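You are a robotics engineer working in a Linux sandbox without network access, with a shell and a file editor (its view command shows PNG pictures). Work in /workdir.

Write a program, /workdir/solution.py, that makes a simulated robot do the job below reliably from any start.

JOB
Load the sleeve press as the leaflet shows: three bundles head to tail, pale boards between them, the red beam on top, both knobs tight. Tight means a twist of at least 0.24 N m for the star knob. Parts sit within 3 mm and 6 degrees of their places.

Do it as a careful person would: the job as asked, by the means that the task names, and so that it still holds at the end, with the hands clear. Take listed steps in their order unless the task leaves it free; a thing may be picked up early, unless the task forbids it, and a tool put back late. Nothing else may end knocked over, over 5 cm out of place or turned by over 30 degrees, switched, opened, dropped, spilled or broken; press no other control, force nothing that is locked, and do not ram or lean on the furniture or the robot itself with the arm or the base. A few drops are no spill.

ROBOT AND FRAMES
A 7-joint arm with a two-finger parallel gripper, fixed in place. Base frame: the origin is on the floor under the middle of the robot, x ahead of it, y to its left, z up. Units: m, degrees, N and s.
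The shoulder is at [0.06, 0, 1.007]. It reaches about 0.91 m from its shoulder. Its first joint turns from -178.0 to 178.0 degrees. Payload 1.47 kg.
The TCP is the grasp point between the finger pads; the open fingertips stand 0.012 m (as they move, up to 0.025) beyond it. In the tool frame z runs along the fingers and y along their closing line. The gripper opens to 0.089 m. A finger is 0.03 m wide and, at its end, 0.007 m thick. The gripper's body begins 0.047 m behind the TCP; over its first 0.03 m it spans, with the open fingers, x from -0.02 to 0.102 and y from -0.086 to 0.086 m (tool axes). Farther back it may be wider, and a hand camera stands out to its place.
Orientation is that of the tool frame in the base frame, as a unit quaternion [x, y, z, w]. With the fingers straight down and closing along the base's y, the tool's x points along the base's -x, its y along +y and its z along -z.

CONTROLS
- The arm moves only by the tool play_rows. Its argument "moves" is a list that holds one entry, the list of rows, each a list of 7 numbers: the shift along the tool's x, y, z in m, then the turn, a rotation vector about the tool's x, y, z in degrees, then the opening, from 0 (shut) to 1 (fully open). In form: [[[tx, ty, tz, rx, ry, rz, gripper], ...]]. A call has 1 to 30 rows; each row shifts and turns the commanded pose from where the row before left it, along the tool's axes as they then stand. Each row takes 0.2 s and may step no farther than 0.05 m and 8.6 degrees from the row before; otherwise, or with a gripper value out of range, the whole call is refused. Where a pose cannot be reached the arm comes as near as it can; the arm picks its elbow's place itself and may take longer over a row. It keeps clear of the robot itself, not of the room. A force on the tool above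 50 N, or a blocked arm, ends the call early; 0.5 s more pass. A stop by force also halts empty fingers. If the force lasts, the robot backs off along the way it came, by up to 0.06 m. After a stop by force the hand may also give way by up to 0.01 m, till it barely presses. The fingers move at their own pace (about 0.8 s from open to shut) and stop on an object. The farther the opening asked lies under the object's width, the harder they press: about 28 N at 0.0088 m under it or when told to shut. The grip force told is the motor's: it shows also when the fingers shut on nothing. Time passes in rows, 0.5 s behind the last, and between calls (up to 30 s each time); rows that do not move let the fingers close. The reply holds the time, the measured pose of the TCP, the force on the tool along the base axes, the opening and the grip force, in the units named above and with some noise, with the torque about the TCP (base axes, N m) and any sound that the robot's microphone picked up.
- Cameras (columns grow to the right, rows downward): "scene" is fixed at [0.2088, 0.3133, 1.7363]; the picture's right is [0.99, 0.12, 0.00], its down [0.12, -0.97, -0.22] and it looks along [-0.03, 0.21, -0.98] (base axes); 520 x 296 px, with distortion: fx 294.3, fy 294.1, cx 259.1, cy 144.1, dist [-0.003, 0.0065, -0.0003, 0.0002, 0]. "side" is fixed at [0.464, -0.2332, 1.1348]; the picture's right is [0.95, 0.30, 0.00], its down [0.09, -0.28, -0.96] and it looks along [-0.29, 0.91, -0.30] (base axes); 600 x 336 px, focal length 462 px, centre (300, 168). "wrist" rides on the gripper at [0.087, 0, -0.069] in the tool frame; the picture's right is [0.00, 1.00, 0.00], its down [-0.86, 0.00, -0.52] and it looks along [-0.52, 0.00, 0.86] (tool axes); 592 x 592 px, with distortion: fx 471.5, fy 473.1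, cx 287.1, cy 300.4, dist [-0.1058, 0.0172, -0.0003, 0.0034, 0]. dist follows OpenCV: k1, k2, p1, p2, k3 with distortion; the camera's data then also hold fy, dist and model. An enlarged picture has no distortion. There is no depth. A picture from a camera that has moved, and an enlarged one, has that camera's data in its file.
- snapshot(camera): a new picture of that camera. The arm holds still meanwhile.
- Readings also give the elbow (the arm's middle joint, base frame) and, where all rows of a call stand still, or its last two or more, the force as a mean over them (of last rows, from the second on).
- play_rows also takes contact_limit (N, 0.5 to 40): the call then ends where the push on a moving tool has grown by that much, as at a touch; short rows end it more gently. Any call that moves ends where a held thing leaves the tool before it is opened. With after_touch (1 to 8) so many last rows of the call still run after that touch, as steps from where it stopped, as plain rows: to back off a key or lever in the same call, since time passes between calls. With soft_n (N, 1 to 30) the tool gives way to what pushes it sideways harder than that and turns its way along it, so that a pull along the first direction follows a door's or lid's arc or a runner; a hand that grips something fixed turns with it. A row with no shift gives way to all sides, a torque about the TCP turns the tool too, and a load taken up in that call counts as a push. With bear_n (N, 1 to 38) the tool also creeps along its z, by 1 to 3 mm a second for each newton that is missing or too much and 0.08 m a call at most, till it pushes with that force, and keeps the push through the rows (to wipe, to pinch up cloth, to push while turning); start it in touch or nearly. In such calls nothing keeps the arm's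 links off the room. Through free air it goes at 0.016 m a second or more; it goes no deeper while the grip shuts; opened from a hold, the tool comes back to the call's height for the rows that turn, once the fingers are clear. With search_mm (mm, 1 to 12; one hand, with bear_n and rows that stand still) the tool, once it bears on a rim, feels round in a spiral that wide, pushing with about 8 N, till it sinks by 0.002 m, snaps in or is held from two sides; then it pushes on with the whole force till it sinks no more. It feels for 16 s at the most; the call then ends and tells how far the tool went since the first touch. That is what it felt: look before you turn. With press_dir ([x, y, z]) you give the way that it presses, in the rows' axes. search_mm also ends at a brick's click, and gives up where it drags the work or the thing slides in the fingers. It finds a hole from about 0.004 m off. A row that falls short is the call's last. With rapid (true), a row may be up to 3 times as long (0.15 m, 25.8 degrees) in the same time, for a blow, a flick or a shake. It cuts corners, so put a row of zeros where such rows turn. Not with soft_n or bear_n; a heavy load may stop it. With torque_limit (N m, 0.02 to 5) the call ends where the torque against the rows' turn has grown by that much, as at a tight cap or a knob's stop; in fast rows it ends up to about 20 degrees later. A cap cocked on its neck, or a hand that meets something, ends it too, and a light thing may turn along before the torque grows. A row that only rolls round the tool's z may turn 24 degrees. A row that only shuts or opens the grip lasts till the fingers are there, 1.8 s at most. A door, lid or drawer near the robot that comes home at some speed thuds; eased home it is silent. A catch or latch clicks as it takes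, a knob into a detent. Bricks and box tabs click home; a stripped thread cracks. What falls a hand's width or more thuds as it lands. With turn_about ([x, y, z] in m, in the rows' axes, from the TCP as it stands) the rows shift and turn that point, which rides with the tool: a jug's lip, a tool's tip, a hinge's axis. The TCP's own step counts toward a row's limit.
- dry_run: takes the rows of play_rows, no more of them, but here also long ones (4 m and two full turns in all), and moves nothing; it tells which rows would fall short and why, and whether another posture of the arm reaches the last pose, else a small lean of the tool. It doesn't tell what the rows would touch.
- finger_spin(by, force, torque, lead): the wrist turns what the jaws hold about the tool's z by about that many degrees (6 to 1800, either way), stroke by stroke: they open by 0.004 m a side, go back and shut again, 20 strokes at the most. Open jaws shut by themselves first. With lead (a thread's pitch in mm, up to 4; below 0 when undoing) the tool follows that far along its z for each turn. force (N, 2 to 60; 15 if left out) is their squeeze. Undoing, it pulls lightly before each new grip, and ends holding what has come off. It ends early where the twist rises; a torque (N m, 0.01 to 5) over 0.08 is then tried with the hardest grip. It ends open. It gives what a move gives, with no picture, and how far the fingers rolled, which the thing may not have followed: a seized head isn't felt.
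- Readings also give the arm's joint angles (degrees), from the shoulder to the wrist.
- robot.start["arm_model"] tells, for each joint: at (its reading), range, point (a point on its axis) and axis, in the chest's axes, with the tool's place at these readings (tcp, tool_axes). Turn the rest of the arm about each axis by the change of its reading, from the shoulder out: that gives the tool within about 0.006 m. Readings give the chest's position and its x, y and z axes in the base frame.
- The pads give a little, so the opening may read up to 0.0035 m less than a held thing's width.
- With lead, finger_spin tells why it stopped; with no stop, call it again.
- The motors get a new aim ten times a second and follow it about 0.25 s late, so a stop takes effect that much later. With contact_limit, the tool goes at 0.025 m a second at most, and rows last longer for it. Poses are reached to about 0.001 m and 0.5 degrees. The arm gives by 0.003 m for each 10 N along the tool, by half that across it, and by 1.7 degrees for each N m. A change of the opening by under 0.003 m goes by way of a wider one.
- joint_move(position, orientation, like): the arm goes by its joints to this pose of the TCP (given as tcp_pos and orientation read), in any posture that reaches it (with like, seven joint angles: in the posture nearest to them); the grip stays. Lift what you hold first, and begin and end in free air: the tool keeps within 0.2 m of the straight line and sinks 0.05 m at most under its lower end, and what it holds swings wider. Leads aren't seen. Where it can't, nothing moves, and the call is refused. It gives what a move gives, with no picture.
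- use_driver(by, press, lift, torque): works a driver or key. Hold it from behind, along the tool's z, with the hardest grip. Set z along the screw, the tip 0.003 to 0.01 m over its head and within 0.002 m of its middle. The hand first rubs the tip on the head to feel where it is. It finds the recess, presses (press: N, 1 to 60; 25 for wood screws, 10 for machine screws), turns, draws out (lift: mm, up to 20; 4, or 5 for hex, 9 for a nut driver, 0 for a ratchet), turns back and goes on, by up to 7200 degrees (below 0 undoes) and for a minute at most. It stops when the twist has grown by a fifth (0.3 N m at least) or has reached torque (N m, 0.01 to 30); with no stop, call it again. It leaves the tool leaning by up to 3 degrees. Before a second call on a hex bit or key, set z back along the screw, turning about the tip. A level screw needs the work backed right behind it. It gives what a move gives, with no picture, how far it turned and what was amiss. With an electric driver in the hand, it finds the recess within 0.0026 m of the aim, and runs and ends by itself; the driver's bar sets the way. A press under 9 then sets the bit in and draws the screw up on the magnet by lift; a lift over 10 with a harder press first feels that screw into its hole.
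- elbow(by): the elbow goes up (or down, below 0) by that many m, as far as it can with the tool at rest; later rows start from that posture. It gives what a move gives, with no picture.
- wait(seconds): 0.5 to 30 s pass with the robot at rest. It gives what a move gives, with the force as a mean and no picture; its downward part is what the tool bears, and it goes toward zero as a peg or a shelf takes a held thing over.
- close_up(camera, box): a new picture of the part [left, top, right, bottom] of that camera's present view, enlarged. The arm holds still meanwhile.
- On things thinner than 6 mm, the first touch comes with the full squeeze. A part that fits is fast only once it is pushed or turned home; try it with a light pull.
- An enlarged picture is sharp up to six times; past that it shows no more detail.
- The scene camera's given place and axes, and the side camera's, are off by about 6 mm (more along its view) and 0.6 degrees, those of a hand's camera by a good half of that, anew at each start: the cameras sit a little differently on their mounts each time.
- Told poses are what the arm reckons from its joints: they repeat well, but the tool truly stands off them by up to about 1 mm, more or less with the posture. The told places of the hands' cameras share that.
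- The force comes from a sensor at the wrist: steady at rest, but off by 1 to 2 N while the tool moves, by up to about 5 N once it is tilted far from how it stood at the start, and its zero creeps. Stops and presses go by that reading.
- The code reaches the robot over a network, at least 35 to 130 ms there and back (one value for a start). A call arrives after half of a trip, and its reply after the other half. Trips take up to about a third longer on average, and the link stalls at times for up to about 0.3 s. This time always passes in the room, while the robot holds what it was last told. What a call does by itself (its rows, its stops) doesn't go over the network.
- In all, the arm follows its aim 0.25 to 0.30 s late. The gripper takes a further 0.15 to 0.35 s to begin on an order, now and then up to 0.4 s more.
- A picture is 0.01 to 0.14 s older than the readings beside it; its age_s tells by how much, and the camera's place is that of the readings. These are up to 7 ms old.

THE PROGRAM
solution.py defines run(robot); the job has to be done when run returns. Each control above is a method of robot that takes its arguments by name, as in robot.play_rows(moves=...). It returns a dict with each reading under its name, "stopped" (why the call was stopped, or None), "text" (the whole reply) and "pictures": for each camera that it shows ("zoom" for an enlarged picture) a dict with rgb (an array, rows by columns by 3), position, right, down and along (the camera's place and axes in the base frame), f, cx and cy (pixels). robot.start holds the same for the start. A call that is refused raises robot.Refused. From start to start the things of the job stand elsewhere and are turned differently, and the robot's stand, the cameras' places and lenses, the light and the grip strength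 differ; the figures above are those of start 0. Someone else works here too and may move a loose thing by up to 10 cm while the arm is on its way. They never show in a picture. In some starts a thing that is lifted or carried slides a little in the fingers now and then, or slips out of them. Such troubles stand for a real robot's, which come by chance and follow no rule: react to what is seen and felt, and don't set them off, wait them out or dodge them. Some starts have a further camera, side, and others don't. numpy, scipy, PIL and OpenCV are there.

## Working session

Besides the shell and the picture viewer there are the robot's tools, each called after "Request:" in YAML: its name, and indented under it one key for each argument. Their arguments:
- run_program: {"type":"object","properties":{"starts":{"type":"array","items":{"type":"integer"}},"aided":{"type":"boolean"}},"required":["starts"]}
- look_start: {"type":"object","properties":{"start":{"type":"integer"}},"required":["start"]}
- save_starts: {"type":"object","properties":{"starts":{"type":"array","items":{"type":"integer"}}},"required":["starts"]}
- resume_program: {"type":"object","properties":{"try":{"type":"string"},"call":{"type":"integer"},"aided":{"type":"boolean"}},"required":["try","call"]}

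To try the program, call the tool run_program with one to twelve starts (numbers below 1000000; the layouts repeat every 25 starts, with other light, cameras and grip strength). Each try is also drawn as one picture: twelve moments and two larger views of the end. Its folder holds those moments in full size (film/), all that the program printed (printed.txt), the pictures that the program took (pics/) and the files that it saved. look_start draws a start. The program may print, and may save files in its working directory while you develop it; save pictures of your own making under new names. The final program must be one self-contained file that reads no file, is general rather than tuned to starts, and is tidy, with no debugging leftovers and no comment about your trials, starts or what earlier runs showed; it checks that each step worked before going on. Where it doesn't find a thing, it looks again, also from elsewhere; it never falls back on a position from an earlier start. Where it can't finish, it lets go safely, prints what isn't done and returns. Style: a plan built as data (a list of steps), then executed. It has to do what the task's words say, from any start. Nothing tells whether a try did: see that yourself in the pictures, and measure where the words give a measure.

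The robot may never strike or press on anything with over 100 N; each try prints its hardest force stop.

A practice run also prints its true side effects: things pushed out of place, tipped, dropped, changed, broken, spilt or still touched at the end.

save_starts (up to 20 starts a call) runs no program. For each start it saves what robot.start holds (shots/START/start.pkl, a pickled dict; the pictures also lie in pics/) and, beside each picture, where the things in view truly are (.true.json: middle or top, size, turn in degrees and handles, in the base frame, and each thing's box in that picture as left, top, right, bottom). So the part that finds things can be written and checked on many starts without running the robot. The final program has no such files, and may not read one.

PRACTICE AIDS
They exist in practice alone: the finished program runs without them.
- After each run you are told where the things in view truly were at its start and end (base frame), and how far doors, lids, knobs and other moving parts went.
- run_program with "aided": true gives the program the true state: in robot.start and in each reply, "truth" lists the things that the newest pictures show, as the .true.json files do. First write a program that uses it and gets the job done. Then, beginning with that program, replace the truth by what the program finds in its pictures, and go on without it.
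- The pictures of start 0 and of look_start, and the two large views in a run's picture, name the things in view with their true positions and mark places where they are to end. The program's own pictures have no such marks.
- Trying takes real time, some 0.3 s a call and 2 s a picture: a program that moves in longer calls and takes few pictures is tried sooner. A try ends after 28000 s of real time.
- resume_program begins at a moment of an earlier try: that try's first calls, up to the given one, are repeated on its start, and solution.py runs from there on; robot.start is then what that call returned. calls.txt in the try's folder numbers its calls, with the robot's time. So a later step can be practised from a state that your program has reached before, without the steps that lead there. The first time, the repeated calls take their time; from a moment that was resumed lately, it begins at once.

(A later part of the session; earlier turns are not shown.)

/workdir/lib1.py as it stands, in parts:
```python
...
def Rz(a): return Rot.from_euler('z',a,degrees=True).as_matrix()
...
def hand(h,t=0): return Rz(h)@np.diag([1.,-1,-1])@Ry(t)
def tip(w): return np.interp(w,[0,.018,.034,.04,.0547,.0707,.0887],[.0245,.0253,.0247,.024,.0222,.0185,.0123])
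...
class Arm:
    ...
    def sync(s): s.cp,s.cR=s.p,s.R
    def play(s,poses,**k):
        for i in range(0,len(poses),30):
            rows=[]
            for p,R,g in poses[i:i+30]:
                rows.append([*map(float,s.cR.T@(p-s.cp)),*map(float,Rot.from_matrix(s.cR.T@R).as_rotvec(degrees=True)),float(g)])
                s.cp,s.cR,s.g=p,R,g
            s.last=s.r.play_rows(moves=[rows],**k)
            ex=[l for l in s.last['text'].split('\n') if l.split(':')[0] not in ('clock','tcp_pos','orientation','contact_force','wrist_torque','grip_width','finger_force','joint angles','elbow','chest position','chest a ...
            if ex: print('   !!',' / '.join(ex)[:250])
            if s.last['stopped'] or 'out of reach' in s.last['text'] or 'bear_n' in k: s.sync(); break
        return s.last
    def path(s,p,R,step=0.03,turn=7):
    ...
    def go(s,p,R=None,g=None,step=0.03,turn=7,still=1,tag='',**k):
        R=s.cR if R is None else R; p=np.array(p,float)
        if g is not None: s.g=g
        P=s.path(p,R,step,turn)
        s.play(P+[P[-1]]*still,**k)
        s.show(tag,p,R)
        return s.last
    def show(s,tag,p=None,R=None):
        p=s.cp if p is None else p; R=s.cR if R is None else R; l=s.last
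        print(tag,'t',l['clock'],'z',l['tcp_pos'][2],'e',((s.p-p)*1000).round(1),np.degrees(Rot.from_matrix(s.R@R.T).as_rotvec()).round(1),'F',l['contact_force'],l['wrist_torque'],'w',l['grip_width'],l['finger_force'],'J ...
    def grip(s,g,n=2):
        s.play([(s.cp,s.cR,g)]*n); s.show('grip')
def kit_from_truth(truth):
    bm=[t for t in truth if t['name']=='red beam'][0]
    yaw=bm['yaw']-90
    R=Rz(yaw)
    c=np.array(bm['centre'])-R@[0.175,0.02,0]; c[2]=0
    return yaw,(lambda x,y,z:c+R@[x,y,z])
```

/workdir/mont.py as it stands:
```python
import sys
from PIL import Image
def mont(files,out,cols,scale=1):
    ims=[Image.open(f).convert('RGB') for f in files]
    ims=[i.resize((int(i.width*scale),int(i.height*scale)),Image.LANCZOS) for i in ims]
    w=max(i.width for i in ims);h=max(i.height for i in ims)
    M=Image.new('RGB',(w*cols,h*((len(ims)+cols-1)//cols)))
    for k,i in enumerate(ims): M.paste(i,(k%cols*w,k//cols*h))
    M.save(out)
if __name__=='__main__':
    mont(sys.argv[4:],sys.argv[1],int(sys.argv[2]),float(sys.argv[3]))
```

```bash
cd /workdir; grep -v "mean force" runs/007_start0/printed.txt | grep -E "^(down|grip|lift|set|   )" | cut -c1-135 | head -60
```

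```text
   !! stopped in row 6: the force on the tool changed by as much as was asked; the commanded pose now lies on the row's line, as far al
down t 7.4 z 0.7947 e [-0.4  0.5 13.8] [ 0.1 -0.1  0. ] F [0.2, -0.9, 2.3] [-0.01, -0.06, -0.02] w 0.0652 0.4 J [ 87  38   1  96  14  3
grip t 9.5 z 0.7992 e [-0.5  0.7  4.5] [-0.   0.  -0.1] F [-0.6, -2.0, 8.4] [-0.13, -0.04, -0.01] w 0.0 22.0 J [ 87  37   1  96  14  39
lift t 10.6 z 0.7992 e [-0.9  1.2  8.3] [ 0.2 -0.1 -0.2] F [-1.6, -3.4, 13.5] [-0.18, -0.05, -0.05] w 0.0 22.0 J [ 87  37   2  96  14  
   !! stopped in row 3: the held thing left the tool; the commanded pose is now the measured one
   !! stopped in row 9: the force on the tool changed by as much as was asked; the commanded pose now lies on the row's line, as far al
set t 19.0 z 0.7953 e [ 0.1 -1.8  2.4] [-0.5 -0.1  0.2] F [0.0, -0.1, 0.6] [-0.05, -0.03, 0.01] w 0.0 20.5 J [ 66  42  -1  86  17  48 -
grip t 21.0 z 0.7954 e [-0.2  0.   0.1] [0. 0. 0.] F [0.0, 0.0, 0.1] [-0.02, -0.01, 0.0] w 0.0635 0.0 J [ 66  42  -1  87  17  48 -81] S
   truth [([0.037, 0.669, 0.762], -41.0, 0), ([0.189, 0.5, 0.762], -47.0, 0), ([0.323, 0.366, 0.762], -41.0, 0)]
down t 30.2 z 0.7813 e [ 0.2 -0.2 -0.4] [ 0.   0.2 -0.2] F [-0.2, 0.2, 0.1] [-0.02, -0.02, 0.01] w 0.0743 0.0 J [ 96  66 -25  55  13  4
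grip t 32.2 z 0.7812 e [ 0.1 -0.3 -0.5] [ 0.   0.2 -0.2] F [-0.2, 0.0, 0.3] [0.0, -0.04, 0.01] w 0.056 27.8 J [ 96  66 -25  55  13  46 
lift t 33.8 z 0.791 e [ 0.1 -0.6 -0.7] [ 0.   0.2 -0.2] F [-0.2, 0.3, -0.6] [-0.01, -0.01, 0.01] w 0.056 28.1 J [ 96  65 -25  55  13  4
set t 52.1 z 0.8019 e [-0.1 -0.3 -1.8] [ 0.1  0.1 -0.2] F [0.1, 0.2, -0.5] [-0.04, -0.01, 0.01] w 0.056 27.6 J [ 62  42   4  88  23  46
grip t 53.7 z 0.8021 e [-0.1 -0.3 -1.6] [ 0.1  0.1 -0.2] F [0.1, 0.2, 0.3] [-0.05, -0.02, 0.02] w 0.0724 0.1 J [ 62  42   4  88  23  46
   truth [([0.122, 0.804, 0.767], 45.0, 0), ([0.293, 0.604, 0.773], 135.0, 0), ([0.272, 0.583, 0.751], -45.0, 0)]
down t 61.2 z 0.779 e [ 0.  -0.6 -1.9] [ 0.1  0.1 -0.2] F [0.0, 0.3, 0.3] [-0.05, -0.02, 0.02] w 0.0652 0.2 J [ 69  22   4 124  21  29 
grip t 63.4 z 0.7793 e [ 0.1 -0.6 -1.6] [ 0.1  0.3 -0.2] F [-0.3, -0.2, 2.8] [-0.07, 0.0, 0.01] w 0.0455 28.3 J [ 69  22   4 124  21  2
lift t 64.9 z 0.789 e [ 0.6 -0.4 -1.9] [ 0.2  0.2 -0.2] F [-0.1, 0.3, -0.1] [-0.05, -0.03, 0.0] w 0.0455 27.3 J [ 69  21   4 124  21  3
set t 73.3 z 0.8213 e [-0.  -0.5 -1.6] [ 0.2 -0.  -0.1] F [0.0, 0.3, -0.1] [-0.06, 0.0, 0.02] w 0.0455 27.5 J [ 64  40   1  86  15  50 
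grip t 75.0 z 0.8215 e [-0.  -0.5 -1.4] [ 0.2 -0.  -0.1] F [0.1, 0.1, 0.4] [-0.02, 0.0, 0.0] w 0.0632 0.0 J [ 64  40   1  86  15  50 -7
   truth [([0.037, 0.669, 0.762], -41.0, 0), ([0.295, 0.603, 0.788], -45.0, 0), ([0.323, 0.366, 0.762], -41.0, 0)]
down t 85.9 z 0.7816 e [-0.  -0.1 -0.9] [0.1 0.1 0. ] F [-0.2, 0.4, 0.3] [-0.02, 0.01, 0.0] w 0.074 0.0 J [105  73 -32  51   3  38  54]
grip t 88.1 z 0.7817 e [ 0.2 -0.1 -0.8] [0.1 0.1 0. ] F [-0.3, 0.5, 0.3] [-0.06, 0.03, -0.02] w 0.056 27.4 J [105  73 -32  51   3  38  
lift t 89.7 z 0.7906 e [ 0.3 -0.2 -1.9] [0.1 0.1 0. ] F [-0.2, 0.3, -0.8] [0.0, 0.0, 0.0] w 0.056 27.7 J [106  72 -32  51   3  38  54] 
   !! stopped in row 10: the force on the tool changed by as much as was asked; the commanded pose now lies on the row's line, as far a
set t 96.0 z 0.7818 e [-0.7  0.7  3.3] [0.1 0.1 0. ] F [0.1, 0.8, 0.5] [0.03, -0.01, 0.03] w 0.056 27.3 J [109  60 -33  80   4  22  48]
grip t 98.0 z 0.7818 e [0.  0.1 0. ] [-0.  -0.   0.1] F [-0.1, 0.4, 0.4] [-0.02, 0.02, 0.0] w 0.0724 0.1 J [109  60 -33  80   4  22  48
   truth [([0.182, 0.745, 0.767], 45.0, 0), ([0.293, 0.605, 0.773], 135.0, 0), ([0.272, 0.583, 0.751], -45.0, 0)]
down t 104.3 z 0.7816 e [-0.1  0.4 -0.1] [-0.  -0.1 -0. ] F [0.0, 0.5, 0.5] [-0.06, 0.03, 0.0] w 0.0743 0.1 J [ 94  66 -22  55   8  46 
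grip t 106.0 z 0.7819 e [-0.2  0.4  0.2] [-0.1  0.   0. ] F [-0.4, 0.0, 0.7] [-0.04, -0.01, 0.0] w 0.056 27.6 J [ 94  66 -22  55   9  4
lift t 107.6 z 0.7917 e [ 0.   0.1 -0. ] [-0.1  0.   0. ] F [-0.1, 0.5, -0.7] [-0.04, -0.01, -0.01] w 0.056 27.7 J [ 94  64 -22  55   8
set t 123.0 z 0.8326 e [-0.2  0.4 -1.1] [ 0.2 -0.1  0.1] F [-0.1, 0.4, -0.1] [-0.09, -0.04, 0.02] w 0.056 27.8 J [ 60  39   7  87  20  
grip t 124.5 z 0.8328 e [-0.1  0.4 -0.9] [ 0.2 -0.1  0.1] F [-0.1, 0.4, 0.5] [-0.09, -0.04, 0.02] w 0.0724 0.1 J [ 60  39   7  87  20  
   truth [([0.293, 0.606, 0.803], 135.0, 0), ([0.293, 0.605, 0.773], 134.0, 0), ([0.272, 0.583, 0.751], -45.0, 0)]
down t 132.6 z 0.7793 e [ 1.4  0.9 -1.6] [ 0.2 -0.1  0.2] F [0.0, 0.5, 0.7] [-0.09, -0.03, 0.02] w 0.0652 0.1 J [  49   16    1  132   
grip t 134.8 z 0.7794 e [ 1.3  0.8 -1.5] [ 0.2 -0.1  0.2] F [0.0, 0.4, 0.8] [-0.08, -0.03, 0.01] w 0.0455 28.1 J [  49   16    1  132  
lift t 136.3 z 0.789 e [ 0.6  0.3 -1.9] [0.1 0.1 0.2] F [-0.1, 0.6, -0.1] [-0.09, -0.04, 0.01] w 0.0455 27.6 J [  49   14    1  132   2
set t 145.1 z 0.8519 e [ 0.7  0.6 -1. ] [0.1 0.  0.1] F [0.2, 0.6, 0.3] [-0.1, 0.01, 0.03] w 0.0455 27.5 J [ 60  38   6  85  11  53 -76
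grip t 146.6 z 0.8521 e [ 0.7  0.6 -0.8] [0.1 0.  0.1] F [0.0, 0.7, 0.6] [-0.11, -0.01, 0.02] w 0.0632 0.1 J [ 60  38   6  85  11  53 -
   truth [([0.037, 0.669, 0.762], -41.0, 0), ([0.295, 0.603, 0.788], -45.0, 0), ([0.295, 0.604, 0.818], -45.0, 0)]
down t 155.5 z 0.7829 e [ 1.3  0.3 -0.8] [ 0.  -0.2  0.1] F [-0.1, 0.4, 0.2] [-0.04, 0.02, 0.01] w 0.058 0.0 J [ 67  36 -14 108  13  17
grip t 157.2 z 0.7832 e [ 1.3  0.5 -0.5] [ 0.1 -0.3  0. ] F [0.5, 1.2, 0.4] [-0.02, -0.07, 0.0] w 0.04 28.4 J [ 67  36 -14 108  13  17 
lift t 158.7 z 0.7927 e [ 0.8  1.  -1. ] [ 0.  -0.2  0.1] F [0.0, 0.4, -3.6] [0.0, -0.02, 0.01] w 0.04 27.9 J [ 68  34 -14 109  13  18 
   !! stopped in row 14: the force on the tool changed by as much as was asked; the commanded pose now lies on the row's line, as far a
set t 168.6 z 0.8846 e [ 0.1  0.2 18.9] [ 0.1 -0.1  0.3] F [-0.2, 0.7, -3.2] [-0.05, 0.02, 0.03] w 0.04 27.7 J [ 57  36  10  85  16  54
grip t 170.5 z 0.8848 e [ 0.1 -0.5  0.2] [0.  0.1 0. ] F [0.0, 0.4, 0.4] [-0.07, -0.02, 0.02] w 0.0556 0.0 J [ 57  36  10  85  16  54 -
   truth [([0.294, 0.604, 0.836], 135.0, 0)]
down t 178.6 z 0.7826 e [-0.1 -0.7  0.1] [-0.1  0.  -0. ] F [-0.1, 0.5, 0.5] [-0.07, -0.01, 0.01] w 0.0544 0.1 J [ 45  31   0 106   0  
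grip t 180.8 z 0.7826 e [-0.1 -0.6  0.1] [-0.1  0.  -0. ] F [0.0, 0.5, 0.4] [-0.07, 0.0, 0.0] w 0.036 27.8 J [ 45  31   0 106   0  43 -
lift t 182.3 z 0.7925 e [ 0.4 -0.7  0. ] [-0.1  0.  -0. ] F [0.0, 0.6, 0.0] [-0.09, 0.01, 0.0] w 0.036 27.5 J [ 45  30   0 106   0  44 
```

View /workdir/runs/007_start0/film.png

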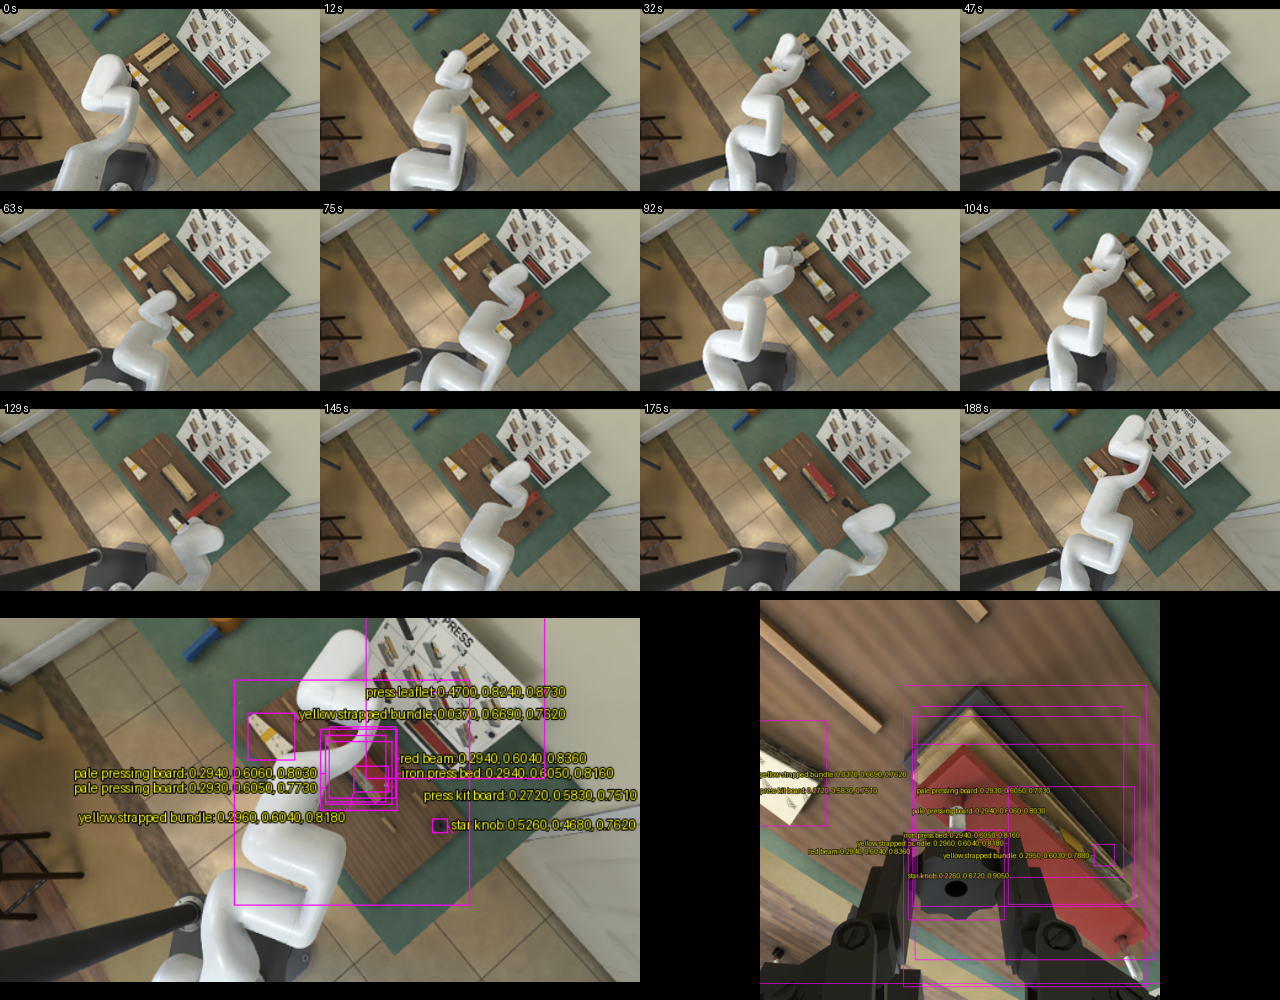

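```bash
cd /workdir; ls runs/007_start0/pics/*wrist.png | xargs -n1 basename | tr '\n' ' '; F=($(ls runs/007_start0/pics/*wrist.png)); python3 mont.py /tmp/a.png 4 0.75 ${F[1]} ${F[5]} ${F[6]} ${F[7]} ${F[8]} ${F[10]} ${F[11]} ${F[14]} ${F[25]} ${F[27]} ${F[28]} ${F[30]}
```

```text
000_wrist.png 003_wrist.png 008_wrist.png 013_wrist.png 017_wrist.png 023_wrist.png 028_wrist.png 033_wrist.png 039_wrist.png 045_wrist.png 050_wrist.png 055_wrist.png 058_wrist.png 066_wrist.png 071_wrist.png 076_wrist.png 079_wrist.png 085_wrist.png 090_wrist.png 095_wrist.png 100_wrist.png 106_wrist.png 110_wrist.png 115_wrist.png 119_wrist.png 124_wrist.png 129_wrist.png 134_wrist.png 137_wrist.png 143_wrist.png 147_wrist.png 152_wrist.png 
```

View /tmp/a.png

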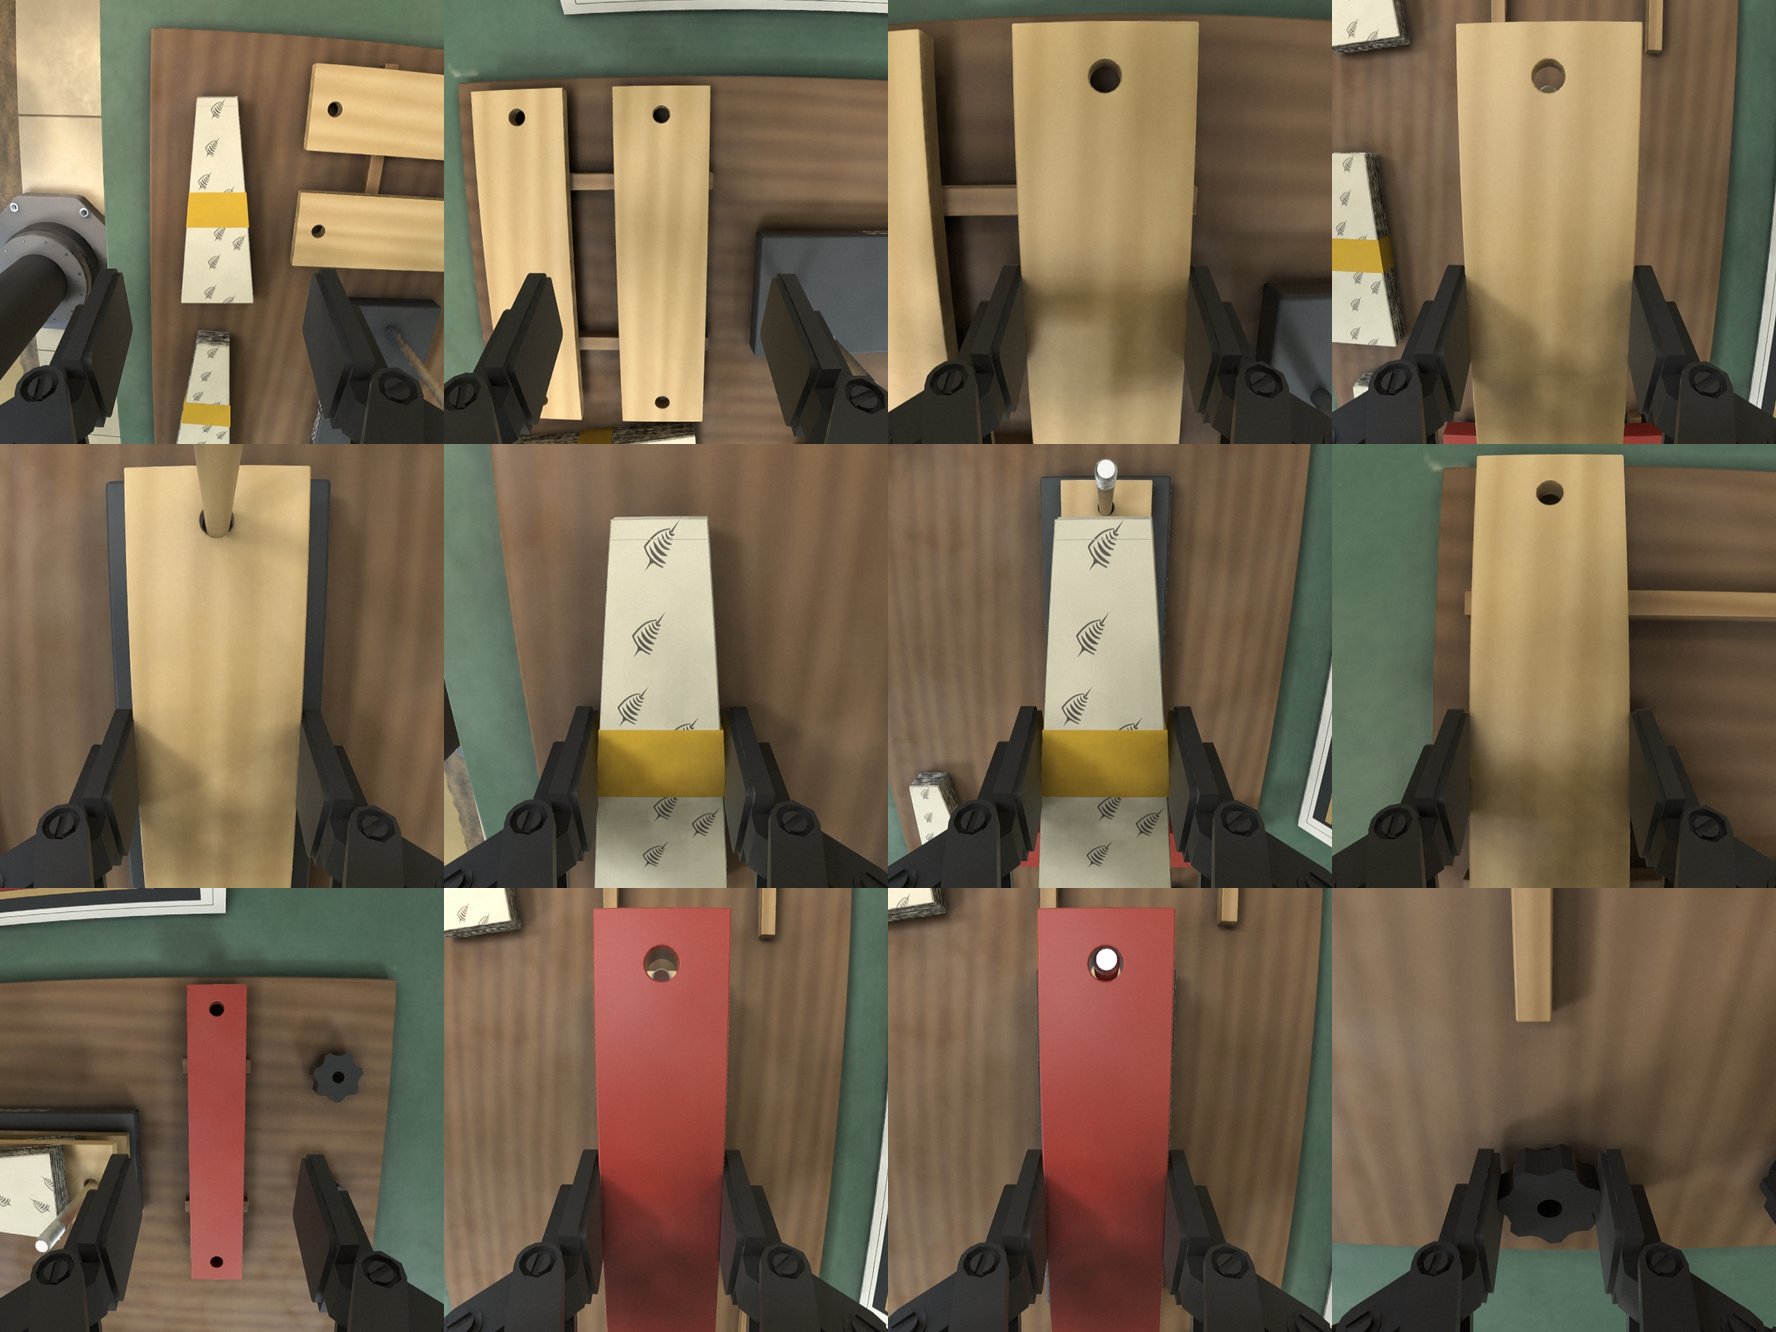

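```bash
cd /workdir; cat lib1.py > solution.py; cat >> solution.py <<'E'
def grasp_pose(c,zlow,h,t,off,w):
    """c: centre xy; lowest finger corner at zlow; pad contact off along heading"""
    R=hand(h,t); s,co=np.sin(np.radians(t)),np.cos(np.radians(t))
    p=np.array([c[0],c[1],zlow+tip(w)*co+0.015*s])+Rz(h)[:,0]*(off-(tip(w)-0.006)*s)
    return p,R
def truth(robot,name,cam='side'):
    r=robot.snapshot(camera=cam); out=[t for t in r['truth'] if name in t['name']]
    print('   truth',[(t['centre'],t['yaw'],t['tilt']) for t in out]); return out
def run(robot):
    A=Arm(robot)
    yaw,K=kit_from_truth(robot.start['truth'])
    def pick(c,zlow,h,t,off,w,hover=0.92,name=None):
        p,R=grasp_pose(c,zlow,h,t,off,w)
        A.go([*p[:2],hover],R,g=min(1,(w+0.018)/0.0887),tag='hover')
        r=robot.snapshot(camera='wrist')
        if name:
            o=min([t for t in r['truth'] if name in t['name']],key=lambda t:np.linalg.norm(np.array(t['centre'])[:2]-c[:2]))
            h=h+(o['yaw']-h+90)%180-90 if name!='knob' else h+(o['yaw']-h+22.5)%45-22.5
            p,R=grasp_pose(o['centre'],zlow,h,t,off,w)
            A.go([*p[:2],hover],R)
        A.go(p+UP*0.025,tag='pre'); A.go(p,step=0.005,contact_limit=6,tag='down')
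        A.grip(0); robot.snapshot(camera='wrist')
        A.go(p+UP*0.01,step=0.004,tag='lift'); return p
    def place(c,zlow,h,t,off,w,hover=0.92,slow=0.012):
        p,R=grasp_pose(c,zlow,h,t,off,w)
        A.go([*A.cp[:2],hover],tag='up')
        A.go([*p[:2],hover],R,tag='carry'); robot.snapshot(camera='wrist')
        A.go(p+UP*slow,tag='pre',step=0.02); A.go(p-UP*0.004,step=0.004,contact_limit=8,tag='set')
        robot.snapshot(camera='wrist')
        A.grip((w+0.016)/0.0887)
        A.go([*A.cp[:2],hover],tag='off')
    A.go(K(-0.1,-0.12,0.98),hand(yaw+180,13))
    pick(K(-.19,-.148,0),0.755,yaw+183,13,0,0.047,name='bundle'); place(K(0,0,0),0.771,yaw+180,13,0,0.047); truth(robot,'bundle')
    pick(K(-.177,.02,0),0.756,yaw+90,20,0.018,0.056,0.88); place(K(0,0,0),0.782,yaw+180,20,0.018,0.056,slow=0.10); truth(robot,'board')
    pick(K(0,-.148,0),0.755,yaw-2,13,0,0.047,name='bundle'); place(K(0,0,0),0.801,yaw+180,13,0,0.047); truth(robot,'bundle')
    A.go(K(-0.15,-0.05,0.92),hand(yaw+90,35))
    pick(K(-.262,.02,0),0.756,yaw+90,35,0,0.056,0.84); place(K(-.177,.02,0),0.756,yaw+90,35,0,0.056,0.80); truth(robot,'board')
    pick(K(-.177,.02,0),0.756,yaw+90,20,0.018,0.056,0.82); place(K(0,0,0),0.812,yaw+180,20,0.018,0.056,slow=0.07); truth(robot,'board')
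    pick(K(.19,-.148,0),0.755,yaw+184,13,0,0.047,name='bundle'); place(K(0,0,0),0.831,yaw+180,13,0,0.047); truth(robot,'bundle')
    pick(K(.175,.02,0),0.756,yaw+90,20,0.018,0.040); place(K(0,0,0),0.842,yaw+180,20,0.018,0.040,slow=0.04); truth(robot,'beam')
    pick(K(.260,-.03,0),0.760,yaw+180,0,0,0.036,name='knob')
    A.go([*A.cp[:2],0.925]); A.go(K(0.095,0,0.915),hand(yaw+90)); robot.snapshot(camera='wrist')
E
cp solution.py proto1.py
```

```text
(no output)
```

Request:
run_program:
  starts: [0]
  aided: true

```text
start 0: the program ran to its end; ended at 186 s after 128 calls; force stops 1, the hardest at 61 N; side effects: fp knob0 is still touched; picture: runs/008_start0/film.png
truly, at the start (base frame, m): yellow strapped bundle middle [0.054, 0.634, 0.762], turned -42.0 degrees; pale pressing board middle [0.122, 0.804, 0.767], turned 45.0 degrees; yellow strapped bundle middle [0.189, 0.5, 0.762], turned -47.0 degrees; pale pressing board middle [0.182, 0.744, 0.767], turned 45.0 degrees; yellow strapped bundle middle [0.323, 0.366, 0.762], turned -41.0 degrees; red beam middle [0.431, 0.495, 0.77], turned 45.0 degrees; star knob middle [0.456, 0.4, 0.762], turned -45.0 degrees; star knob middle [0.526, 0.468, 0.762], turned -37.0 degrees; press kit board middle [0.272, 0.583, 0.751], turned -45.0 degrees; iron press bed middle [0.293, 0.605, 0.816], turned -45.0 degrees
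truly, at the end (base frame, m): yellow strapped bundle middle [0.294, 0.605, 0.778], turned -45.0 degrees; pale pressing board middle [0.348, 0.66, 0.771], turned 139.0 degrees; yellow strapped bundle middle [0.264, 0.514, 0.762], turned -48.0 degrees; pale pressing board middle [0.292, 0.605, 0.793], turned 135.0 degrees; yellow strapped bundle middle [0.37, 0.694, 0.762], turned -27.0 degrees; red beam middle [0.292, 0.605, 0.806], turned 135.0 degrees; star knob middle [0.359, 0.537, 0.892], turned -128.0 degrees; star knob middle [0.526, 0.468, 0.762], turned -37.0 degrees; iron press bed middle [0.294, 0.605, 0.816], turned -45.0 degrees; press kit board middle [0.272, 0.583, 0.751], turned -45.0 degrees; press leaflet middle [0.47, 0.824, 0.873], turned -44.0 degrees
.  -0.1 -0.1] F [0.1, 0.3, -3.4] [-0.04, 0.03, 0.02] w 0.04 27.8 J [ 61  33   5  82  19  59 -80] S 0.563
   !! stops so far: 1, the hardest at 61 N
pre t 162.4 z 0.9081 e [-0.6  0.  -1.6] [-0.1  0.  -0.3] F [1.4, -0.6, -3.7] [-0.11, -0.03, 0.02] w 0.04 27.2 J [ 61  34   5  83  19  58 -80] S 0.56
   !! stops so far: 1, the hardest at 61 N
set t 165.6 z 0.8644 e [-0.4  0.  -1.3] [ 0.  -0.1 -0.1] F [0.5, 0.2, -3.0] [-0.07, -0.02, 0.02] w 0.04 27.5 J [ 60  37   6  86  20  52 -82] S 0.552
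   !! mean force: [0.25, 0.25, -0.9] / stops so far: 1, the hardest at 61 N
grip t 167.6 z 0.8655 e [-0.4  0.  -0.2] [ 0.  -0.1 -0.1] F [-0.1, 0.4, 0.4] [-0.08, -0.03, 0.02] w 0.0556 0.1 J [ 60  37   6  86  20  52 -82] S 0.552
   !! stops so far: 1, the hardest at 61 N
off t 168.9 z 0.9194 e [-0.3 -0.3 -0.6] [ 0.  -0.  -0.2] F [0.1, 0.4, 0.5] [-0.07, -0.02, 0.01] w 0.0556 0.1 J [ 60  33   6  82  18  59 -79] S 0.562
   truth [([0.292, 0.605, 0.806], 135.0, 0)]
   !! stops so far: 1, the hardest at 61 N
hover t 171.8 z 0.9194 e [-0.3 -0.8 -0.6] [ 0.1  0.2 -0.1] F [0.0, 0.4, 0.3] [-0.06, 0.0, 0.0] w 0.0547 0.0 J [ 50  20  -6  99   2  61 -91] S 0.511
   !! stops so far: 1, the hardest at 61 N
 t 173.0 z 0.9192 e [-1.   0.1 -0.8] [-0.   0.3 -0.1] F [0.0, 0.3, 0.2] [-0.05, 0.0, 0.0] w 0.0547 0.1 J [ 50  20  -6  99   2  61 -91] S 0.512
   !! stops so far: 1, the hardest at 61 N
pre t 174.7 z 0.8086 e [-0.8 -0.1 -0.9] [-0.   0.3 -0.1] F [0.0, 0.4, 0.2] [-0.06, 0.0, 0.01] w 0.0547 0.0 J [ 51  29  -7 105   5  46 -93] S 0.49
   !! stops so far: 1, the hardest at 61 N
down t 176.7 z 0.7839 e [-0.9 -0.2 -0.6] [-0.   0.3 -0.1] F [0.0, 0.6, 0.4] [-0.08, 0.01, 0.01] w 0.0547 0.0 J [ 51  32  -6 106   5  43 -93] S 0.488
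   !! mean force: [-0.07, 0.44, 0.52] / stops so far: 1, the hardest at 61 N
grip t 178.9 z 0.7842 e [-0.8 -0.1 -0.3] [ 0.1  0.2 -0.1] F [0.0, 0.5, 0.3] [-0.09, 0.01, 0.0] w 0.036 28.1 J [ 51  32  -6 106   5  43 -93] S 0.487
   !! stops so far: 1, the hardest at 61 N
lift t 180.5 z 0.7931 e [-1.3 -0.2 -1.4] [ 0.1  0.2 -0.1] F [0.0, 0.5, -0.1] [-0.06, 0.01, 0.0] w 0.036 27.5 J [ 51  30  -6 106   5  44 -93] S 0.487
   !! stops so far: 1, the hardest at 61 N
 t 182.3 z 0.9238 e [-0.7 -1.  -1.2] [ 0.1  0.2 -0.1] F [0.1, 0.5, 0.0] [-0.08, 0.02, 0.0] w 0.036 28.1 J [ 50  20  -5  99   2  62 -91] S 0.513
   !! stops so far: 1, the hardest at 61 N
 t 185.8 z 0.9136 e [-0.8 -0.  -1.4] [0.  0.3 0. ] F [0.1, 0.3, 0.2] [-0.04, 0.02, 0.0] w 0.0356 27.2 J [ 73  32 -17  83  10  66  10] S 0.561
```

```bash
cd /workdir; grep -v "mean force" runs/008_start0/printed.txt | grep -E "^(set|   )" | cut -c1-135 | head -60; tail -3 runs/008_start0/calls.txt
```

```text
set t 20.8 z 0.7969 e [0.1 0.5 4. ] [-0.   0.1  0.1] F [-0.9, -2.2, 6.1] [-0.14, 0.07, 0.01] w 0.0452 27.7 J [ 69  43  -5  86  21  49 -
   truth [([0.294, 0.604, 0.778], -45.0, 0), ([0.189, 0.5, 0.762], -47.0, 0), ([0.323, 0.366, 0.762], -41.0, 0)]
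   !! stopped in row 27: the force on the tool changed by as much as was asked; the commanded pose now lies on the row's line, as far a
set t 48.3 z 0.8083 e [0.1 0.2 4.6] [ 0.2  0.1 -0. ] F [-0.1, 0.0, 1.0] [-0.04, -0.06, 0.01] w 0.056 27.6 J [ 66  41  -2  87  28  48 -8
   truth [([0.122, 0.804, 0.767], 45.0, 0), ([0.293, 0.605, 0.793], 135.0, 0), ([0.272, 0.583, 0.751], -45.0, 0)]
set t 78.3 z 0.8252 e [-0.2  1.1  2.3] [-0.1 -0.3  0. ] F [-0.3, -0.9, 3.5] [-0.08, -0.03, 0.01] w 0.0 22.1 J [ 70  40  -6  85  20  52 
   truth [([0.294, 0.604, 0.778], -45.0, 0), ([0.264, 0.514, 0.762], -48.0, 0), ([0.323, 0.366, 0.762], -41.0, 0)]
set t 100.8 z 0.7815 e [-0.3  1.6  3. ] [-0.1  0.  -0. ] F [-0.5, -1.1, 3.7] [-0.15, 0.03, -0.02] w 0.056 27.1 J [111  62 -37  79  12  
   truth [([0.182, 0.746, 0.767], 45.0, 0), ([0.292, 0.605, 0.793], 135.0, 0), ([0.272, 0.583, 0.751], -45.0, 0)]
   !! stopped in row 6: the force on the tool changed by as much as was asked; the commanded pose now lies on the row's line, as far al
set t 121.0 z 0.8991 e [-0.4  2.3 65.4] [ 0.1  0.2 -0.2] F [-0.1, 0.4, 0.5] [-0.05, -0.01, 0.01] w 0.056 28.1 J [ 64  35   0  83  23  5
   truth [([0.291, 0.606, 0.884], 135.0, 0), ([0.292, 0.605, 0.793], 135.0, 0), ([0.272, 0.583, 0.751], -45.0, 0)]
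   !! stops so far: 1, the hardest at 61 N / stopped in row 4: the force on the tool passed its limit at 61 N (the readings are from af
   !! stops so far: 1, the hardest at 61 N / stopped in row 3: the force on the tool changed by as much as was asked; the commanded pos
set t 142.3 z 0.9159 e [ 1.2  3.5 63. ] [ 0.1 -0.2  0.1] F [-0.3, 0.2, 1.5] [-0.12, -0.02, 0.02] w 0.0455 27.4 J [ 64  34   1  81  13  
   !! stops so far: 1, the hardest at 61 N
   truth [([0.294, 0.605, 0.778], -45.0, 0), ([0.264, 0.514, 0.762], -48.0, 0), ([0.37, 0.694, 0.762], -27.0, 0)]
   !! stops so far: 1, the hardest at 61 N
   !! stops so far: 1, the hardest at 61 N
   !! stops so far: 1, the hardest at 61 N
   !! stops so far: 1, the hardest at 61 N
   !! stops so far: 1, the hardest at 61 N
   !! stops so far: 1, the hardest at 61 N
   !! stops so far: 1, the hardest at 61 N
   !! stops so far: 1, the hardest at 61 N
set t 165.6 z 0.8644 e [-0.4  0.  -1.3] [ 0.  -0.1 -0.1] F [0.5, 0.2, -3.0] [-0.07, -0.02, 0.02] w 0.04 27.5 J [ 60  37   6  86  20  52
   !! stops so far: 1, the hardest at 61 N
   truth [([0.292, 0.605, 0.806], 135.0, 0)]
   !! stops so far: 1, the hardest at 61 N
   !! stops so far: 1, the hardest at 61 N
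   !! stops so far: 1, the hardest at 61 N
   !! stops so far: 1, the hardest at 61 N
   !! stops so far: 1, the hardest at 61 N
   !! stops so far: 1, the hardest at 61 N
   !! stops so far: 1, the hardest at 61 N
126 182.3 s play_rows
127 185.8 s play_rows
128 185.9 s snapshot
```

```bash
cd /workdir; grep -v "mean force" runs/008_start0/printed.txt | grep -v "stops so far: 1, the hardest at 61 N$"| sed -n 27,46p | cut -c1-170; F=($(ls runs/008_start0/pics/*wrist.png)); python3 mont.py /tmp/a.png 4 0.6 ${F[9]} ${F[10]} ${F[11]} ${F[12]} ${F[17]} ${F[18]} ${F[19]} ${F[20]}
```

```text
   truth [([0.122, 0.804, 0.767], 45.0, 0), ([0.293, 0.605, 0.793], 135.0, 0), ([0.272, 0.583, 0.751], -45.0, 0)]
hover t 58.1 z 0.9189 e [-0.6  0.5 -1.1] [-0.1 -0.2 -0.1] F [-0.3, 0.0, 0.0] [-0.01, -0.04, 0.01] w 0.0652 0.0 J [118  23 -43 102   5  68 121] S 0.503
 t 59.2 z 0.9191 e [-0.5  0.7 -0.9] [-0.1 -0.2  0. ] F [0.0, 0.1, 0.2] [-0.01, 0.0, 0.0] w 0.0652 0.1 J [117  23 -43 102   5  68 121] S 0.503
pre t 60.9 z 0.8053 e [-0.7  0.3 -0.6] [-0.1 -0.2  0. ] F [-0.2, 0.1, 0.2] [-0.01, -0.01, 0.01] w 0.0652 0.0 J [115  33 -39 108  12  54 118] S 0.478
down t 63.0 z 0.78 e [-0.2  0.3 -0.9] [-0.1 -0.2  0. ] F [-0.1, 0.2, 0.2] [-0.02, -0.01, 0.0] w 0.0652 0.1 J [113  36 -37 108  13  51 118] S 0.476
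grip t 65.0 z 0.7801 e [-0.2  0.2 -0.8] [-0.1 -0.2  0. ] F [-0.1, 0.0, 0.5] [0.01, -0.01, 0.0] w 0.0 23.0 J [113  36 -37 108  13  51 118] S 0.476
lift t 66.6 z 0.7897 e [-0.7  0.5 -1.2] [-0.1 -0.2  0. ] F [-0.2, 0.2, 0.0] [-0.03, -0.02, 0.0] w 0.0 22.9 J [114  35 -38 108  13  52 118] S 0.477
up t 68.4 z 0.9196 e [-0.1  0.6 -0.4] [-0.1 -0.2  0. ] F [-0.1, 0.2, 0.1] [-0.02, -0.01, -0.01] w 0.0 22.8 J [118  23 -44 102   5  69 120] S 0.503
carry t 74.5 z 0.9193 e [-0.4  0.6 -0.7] [-0.2 -0.2  0.2] F [0.0, 0.2, 0.4] [-0.04, -0.03, 0.0] w 0.0 22.9 J [ 69  34  -6  80  17  63 -78] S 0.571
pre t 76.4 z 0.8376 e [-0.   0.6 -1.3] [-0.2 -0.2  0. ] F [0.0, 0.4, 0.4] [-0.07, -0.01, 0.01] w 0.0 22.7 J [ 70  39  -6  85  20  53 -81] S 0.556
set t 78.3 z 0.8252 e [-0.2  1.1  2.3] [-0.1 -0.3  0. ] F [-0.3, -0.9, 3.5] [-0.08, -0.03, 0.01] w 0.0 22.1 J [ 70  40  -6  85  20  52 -82] S 0.554
grip t 80.5 z 0.8223 e [-0.4  0.7 -0.6] [-0.2 -0.1 -0.1] F [0.1, 0.3, 0.3] [-0.07, 0.01, 0.0] w 0.0628 0.0 J [ 69  40  -6  85  20  52 -82] S 0.554
off t 82.1 z 0.9192 e [-0.9  0.9 -0.8] [-0.2 -0.1 -0.1] F [0.0, 0.3, 0.1] [-0.06, 0.0, 0.0] w 0.0628 0.1 J [ 70  34  -8  80  18  64 -78] S 0.571
   truth [([0.294, 0.604, 0.778], -45.0, 0), ([0.264, 0.514, 0.762], -48.0, 0), ([0.323, 0.366, 0.762], -41.0, 0)]
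 t 85.9 z 0.9192 e [-1.2  1.2 -0.8] [-0.3 -0.   0.1] F [0.0, 0.2, 0.1] [0.01, 0.02, 0.01] w 0.0628 0.1 J [126  38 -47  98   5  28  43] S 0.515
hover t 88.1 z 0.8392 e [-1.2  1.2 -0.8] [-0.1  0.  -0. ] F [-0.1, 0.5, 0.2] [-0.03, 0.02, 0.0] w 0.074 0.0 J [108  69 -37  50   9  43  49] S 0.63
pre t 89.5 z 0.8069 e [-1.   1.  -0.6] [-0.1  0.  -0. ] F [-0.4, 0.5, 0.2] [-0.03, -0.01, -0.02] w 0.074 0.1 J [107  72 -36  50   9  40  50] S 0.631
down t 91.5 z 0.7816 e [-0.7  1.1 -0.9] [-0.1  0.  -0. ] F [-0.4, 0.5, 0.2] [-0.03, -0.01, -0.01] w 0.074 0.1 J [107  75 -36  49   9  39  52] S 0.632
grip t 93.7 z 0.7817 e [-0.6  1.2 -0.8] [-0.1  0.  -0. ] F [0.0, 0.5, 0.2] [-0.04, 0.06, -0.01] w 0.056 27.3 J [107  75 -36  49   9  39  52] S 0.632
lift t 95.3 z 0.7921 e [-0.4  0.9 -0.4] [-0.1  0.  -0. ] F [-0.2, 0.5, -0.7] [-0.03, 0.0, -0.02] w 0.056 28.3 J [107  73 -36  50   9  39  51] S 0.631
```

View /tmp/a.png

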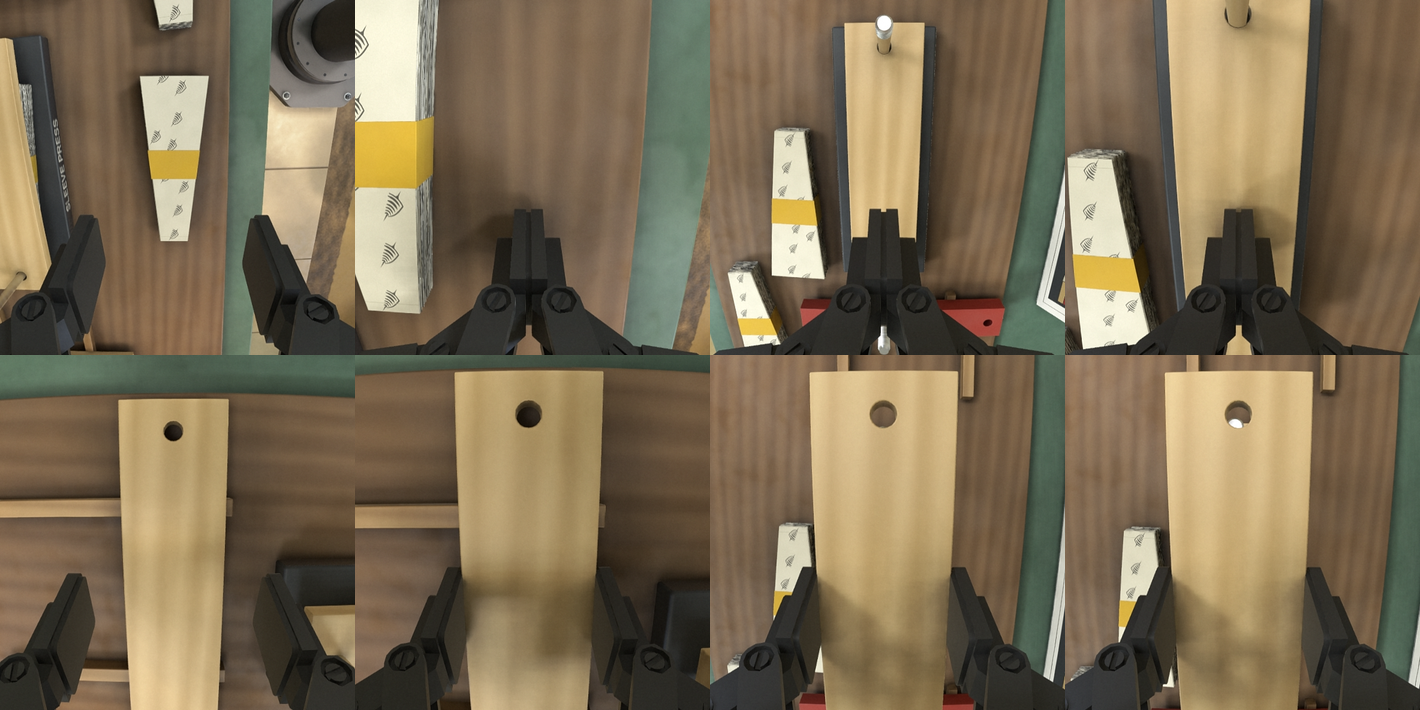

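```bash
cd /workdir; python3 - <<'E'
s=open('lib1.py').read()
s=s.replace("""            if s.last['stopped'] or 'out of reach' in s.last['text'] or 'bear_n' in k: s.sync(); break
        return s.last""","""            if s.last['stopped'] or 'out of reach' in s.last['text']: break
        s.sync()
        return s.last""")
s=s.replace("'chest axes',\"joints","'chest axes','mean force','stops so far',\"joints")
s=s.replace("""    def show(s""","""    def exact(s,p,R=None,g=None,tag=''):
        R=s.cR if R is None else R; p=np.array(p,float)
        s.go(p,R,g,still=2,tag=tag)
        for _ in range(3):
            if np.linalg.norm(s.p-p)<0.00035 and Rot.from_matrix(s.R@R.T).magnitude()<np.radians(.3): break
            s.go(p,R,still=2,tag='  fix')
    def show(s""")
open('lib1.py','w').write(s)
p=open('proto1.py').read()
p=p[p.index('def grasp_pose'):]
a=p.index("        r=robot.snapshot(camera='wrist')\n        if name:"); b=p.index("        A.grip(0);")
p=p[:a]+"""        for z in (hover,p[2]+0.035,p[2]+0.035):
            r=robot.snapshot(camera='wrist')
            if name:
                o=min([t for t in r['truth'] if name in t['name']],key=lambda t:np.linalg.norm(np.array(t['centre'])[:2]-c[:2]))
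                h=h+(o['yaw']-h+90)%180-90 if name!='knob' else h+(o['yaw']-h+22.5)%45-22.5
                p,R=grasp_pose(o['centre'],zlow,h,t,off,w)
            A.exact([*p[:2],z],R)
        A.go(p,R,step=0.005,contact_limit=6,tag='down')
"""+p[b:]
p=p.replace("A.go(p+UP*slow,tag='pre',step=0.02); A.go(p-UP*0.004,step","A.exact(p+UP*slow,R,tag='pre'); A.go(p-UP*0.002,R,step")
p=p.replace("A.go(K(0.095,0,0.915),hand(yaw+90))","A.exact(K(0.095,0,0.915),hand(yaw+90))")
open('proto1.py','w').write(p)
open('solution.py','w').write(s+p)
E
```

```text
(no output)
```

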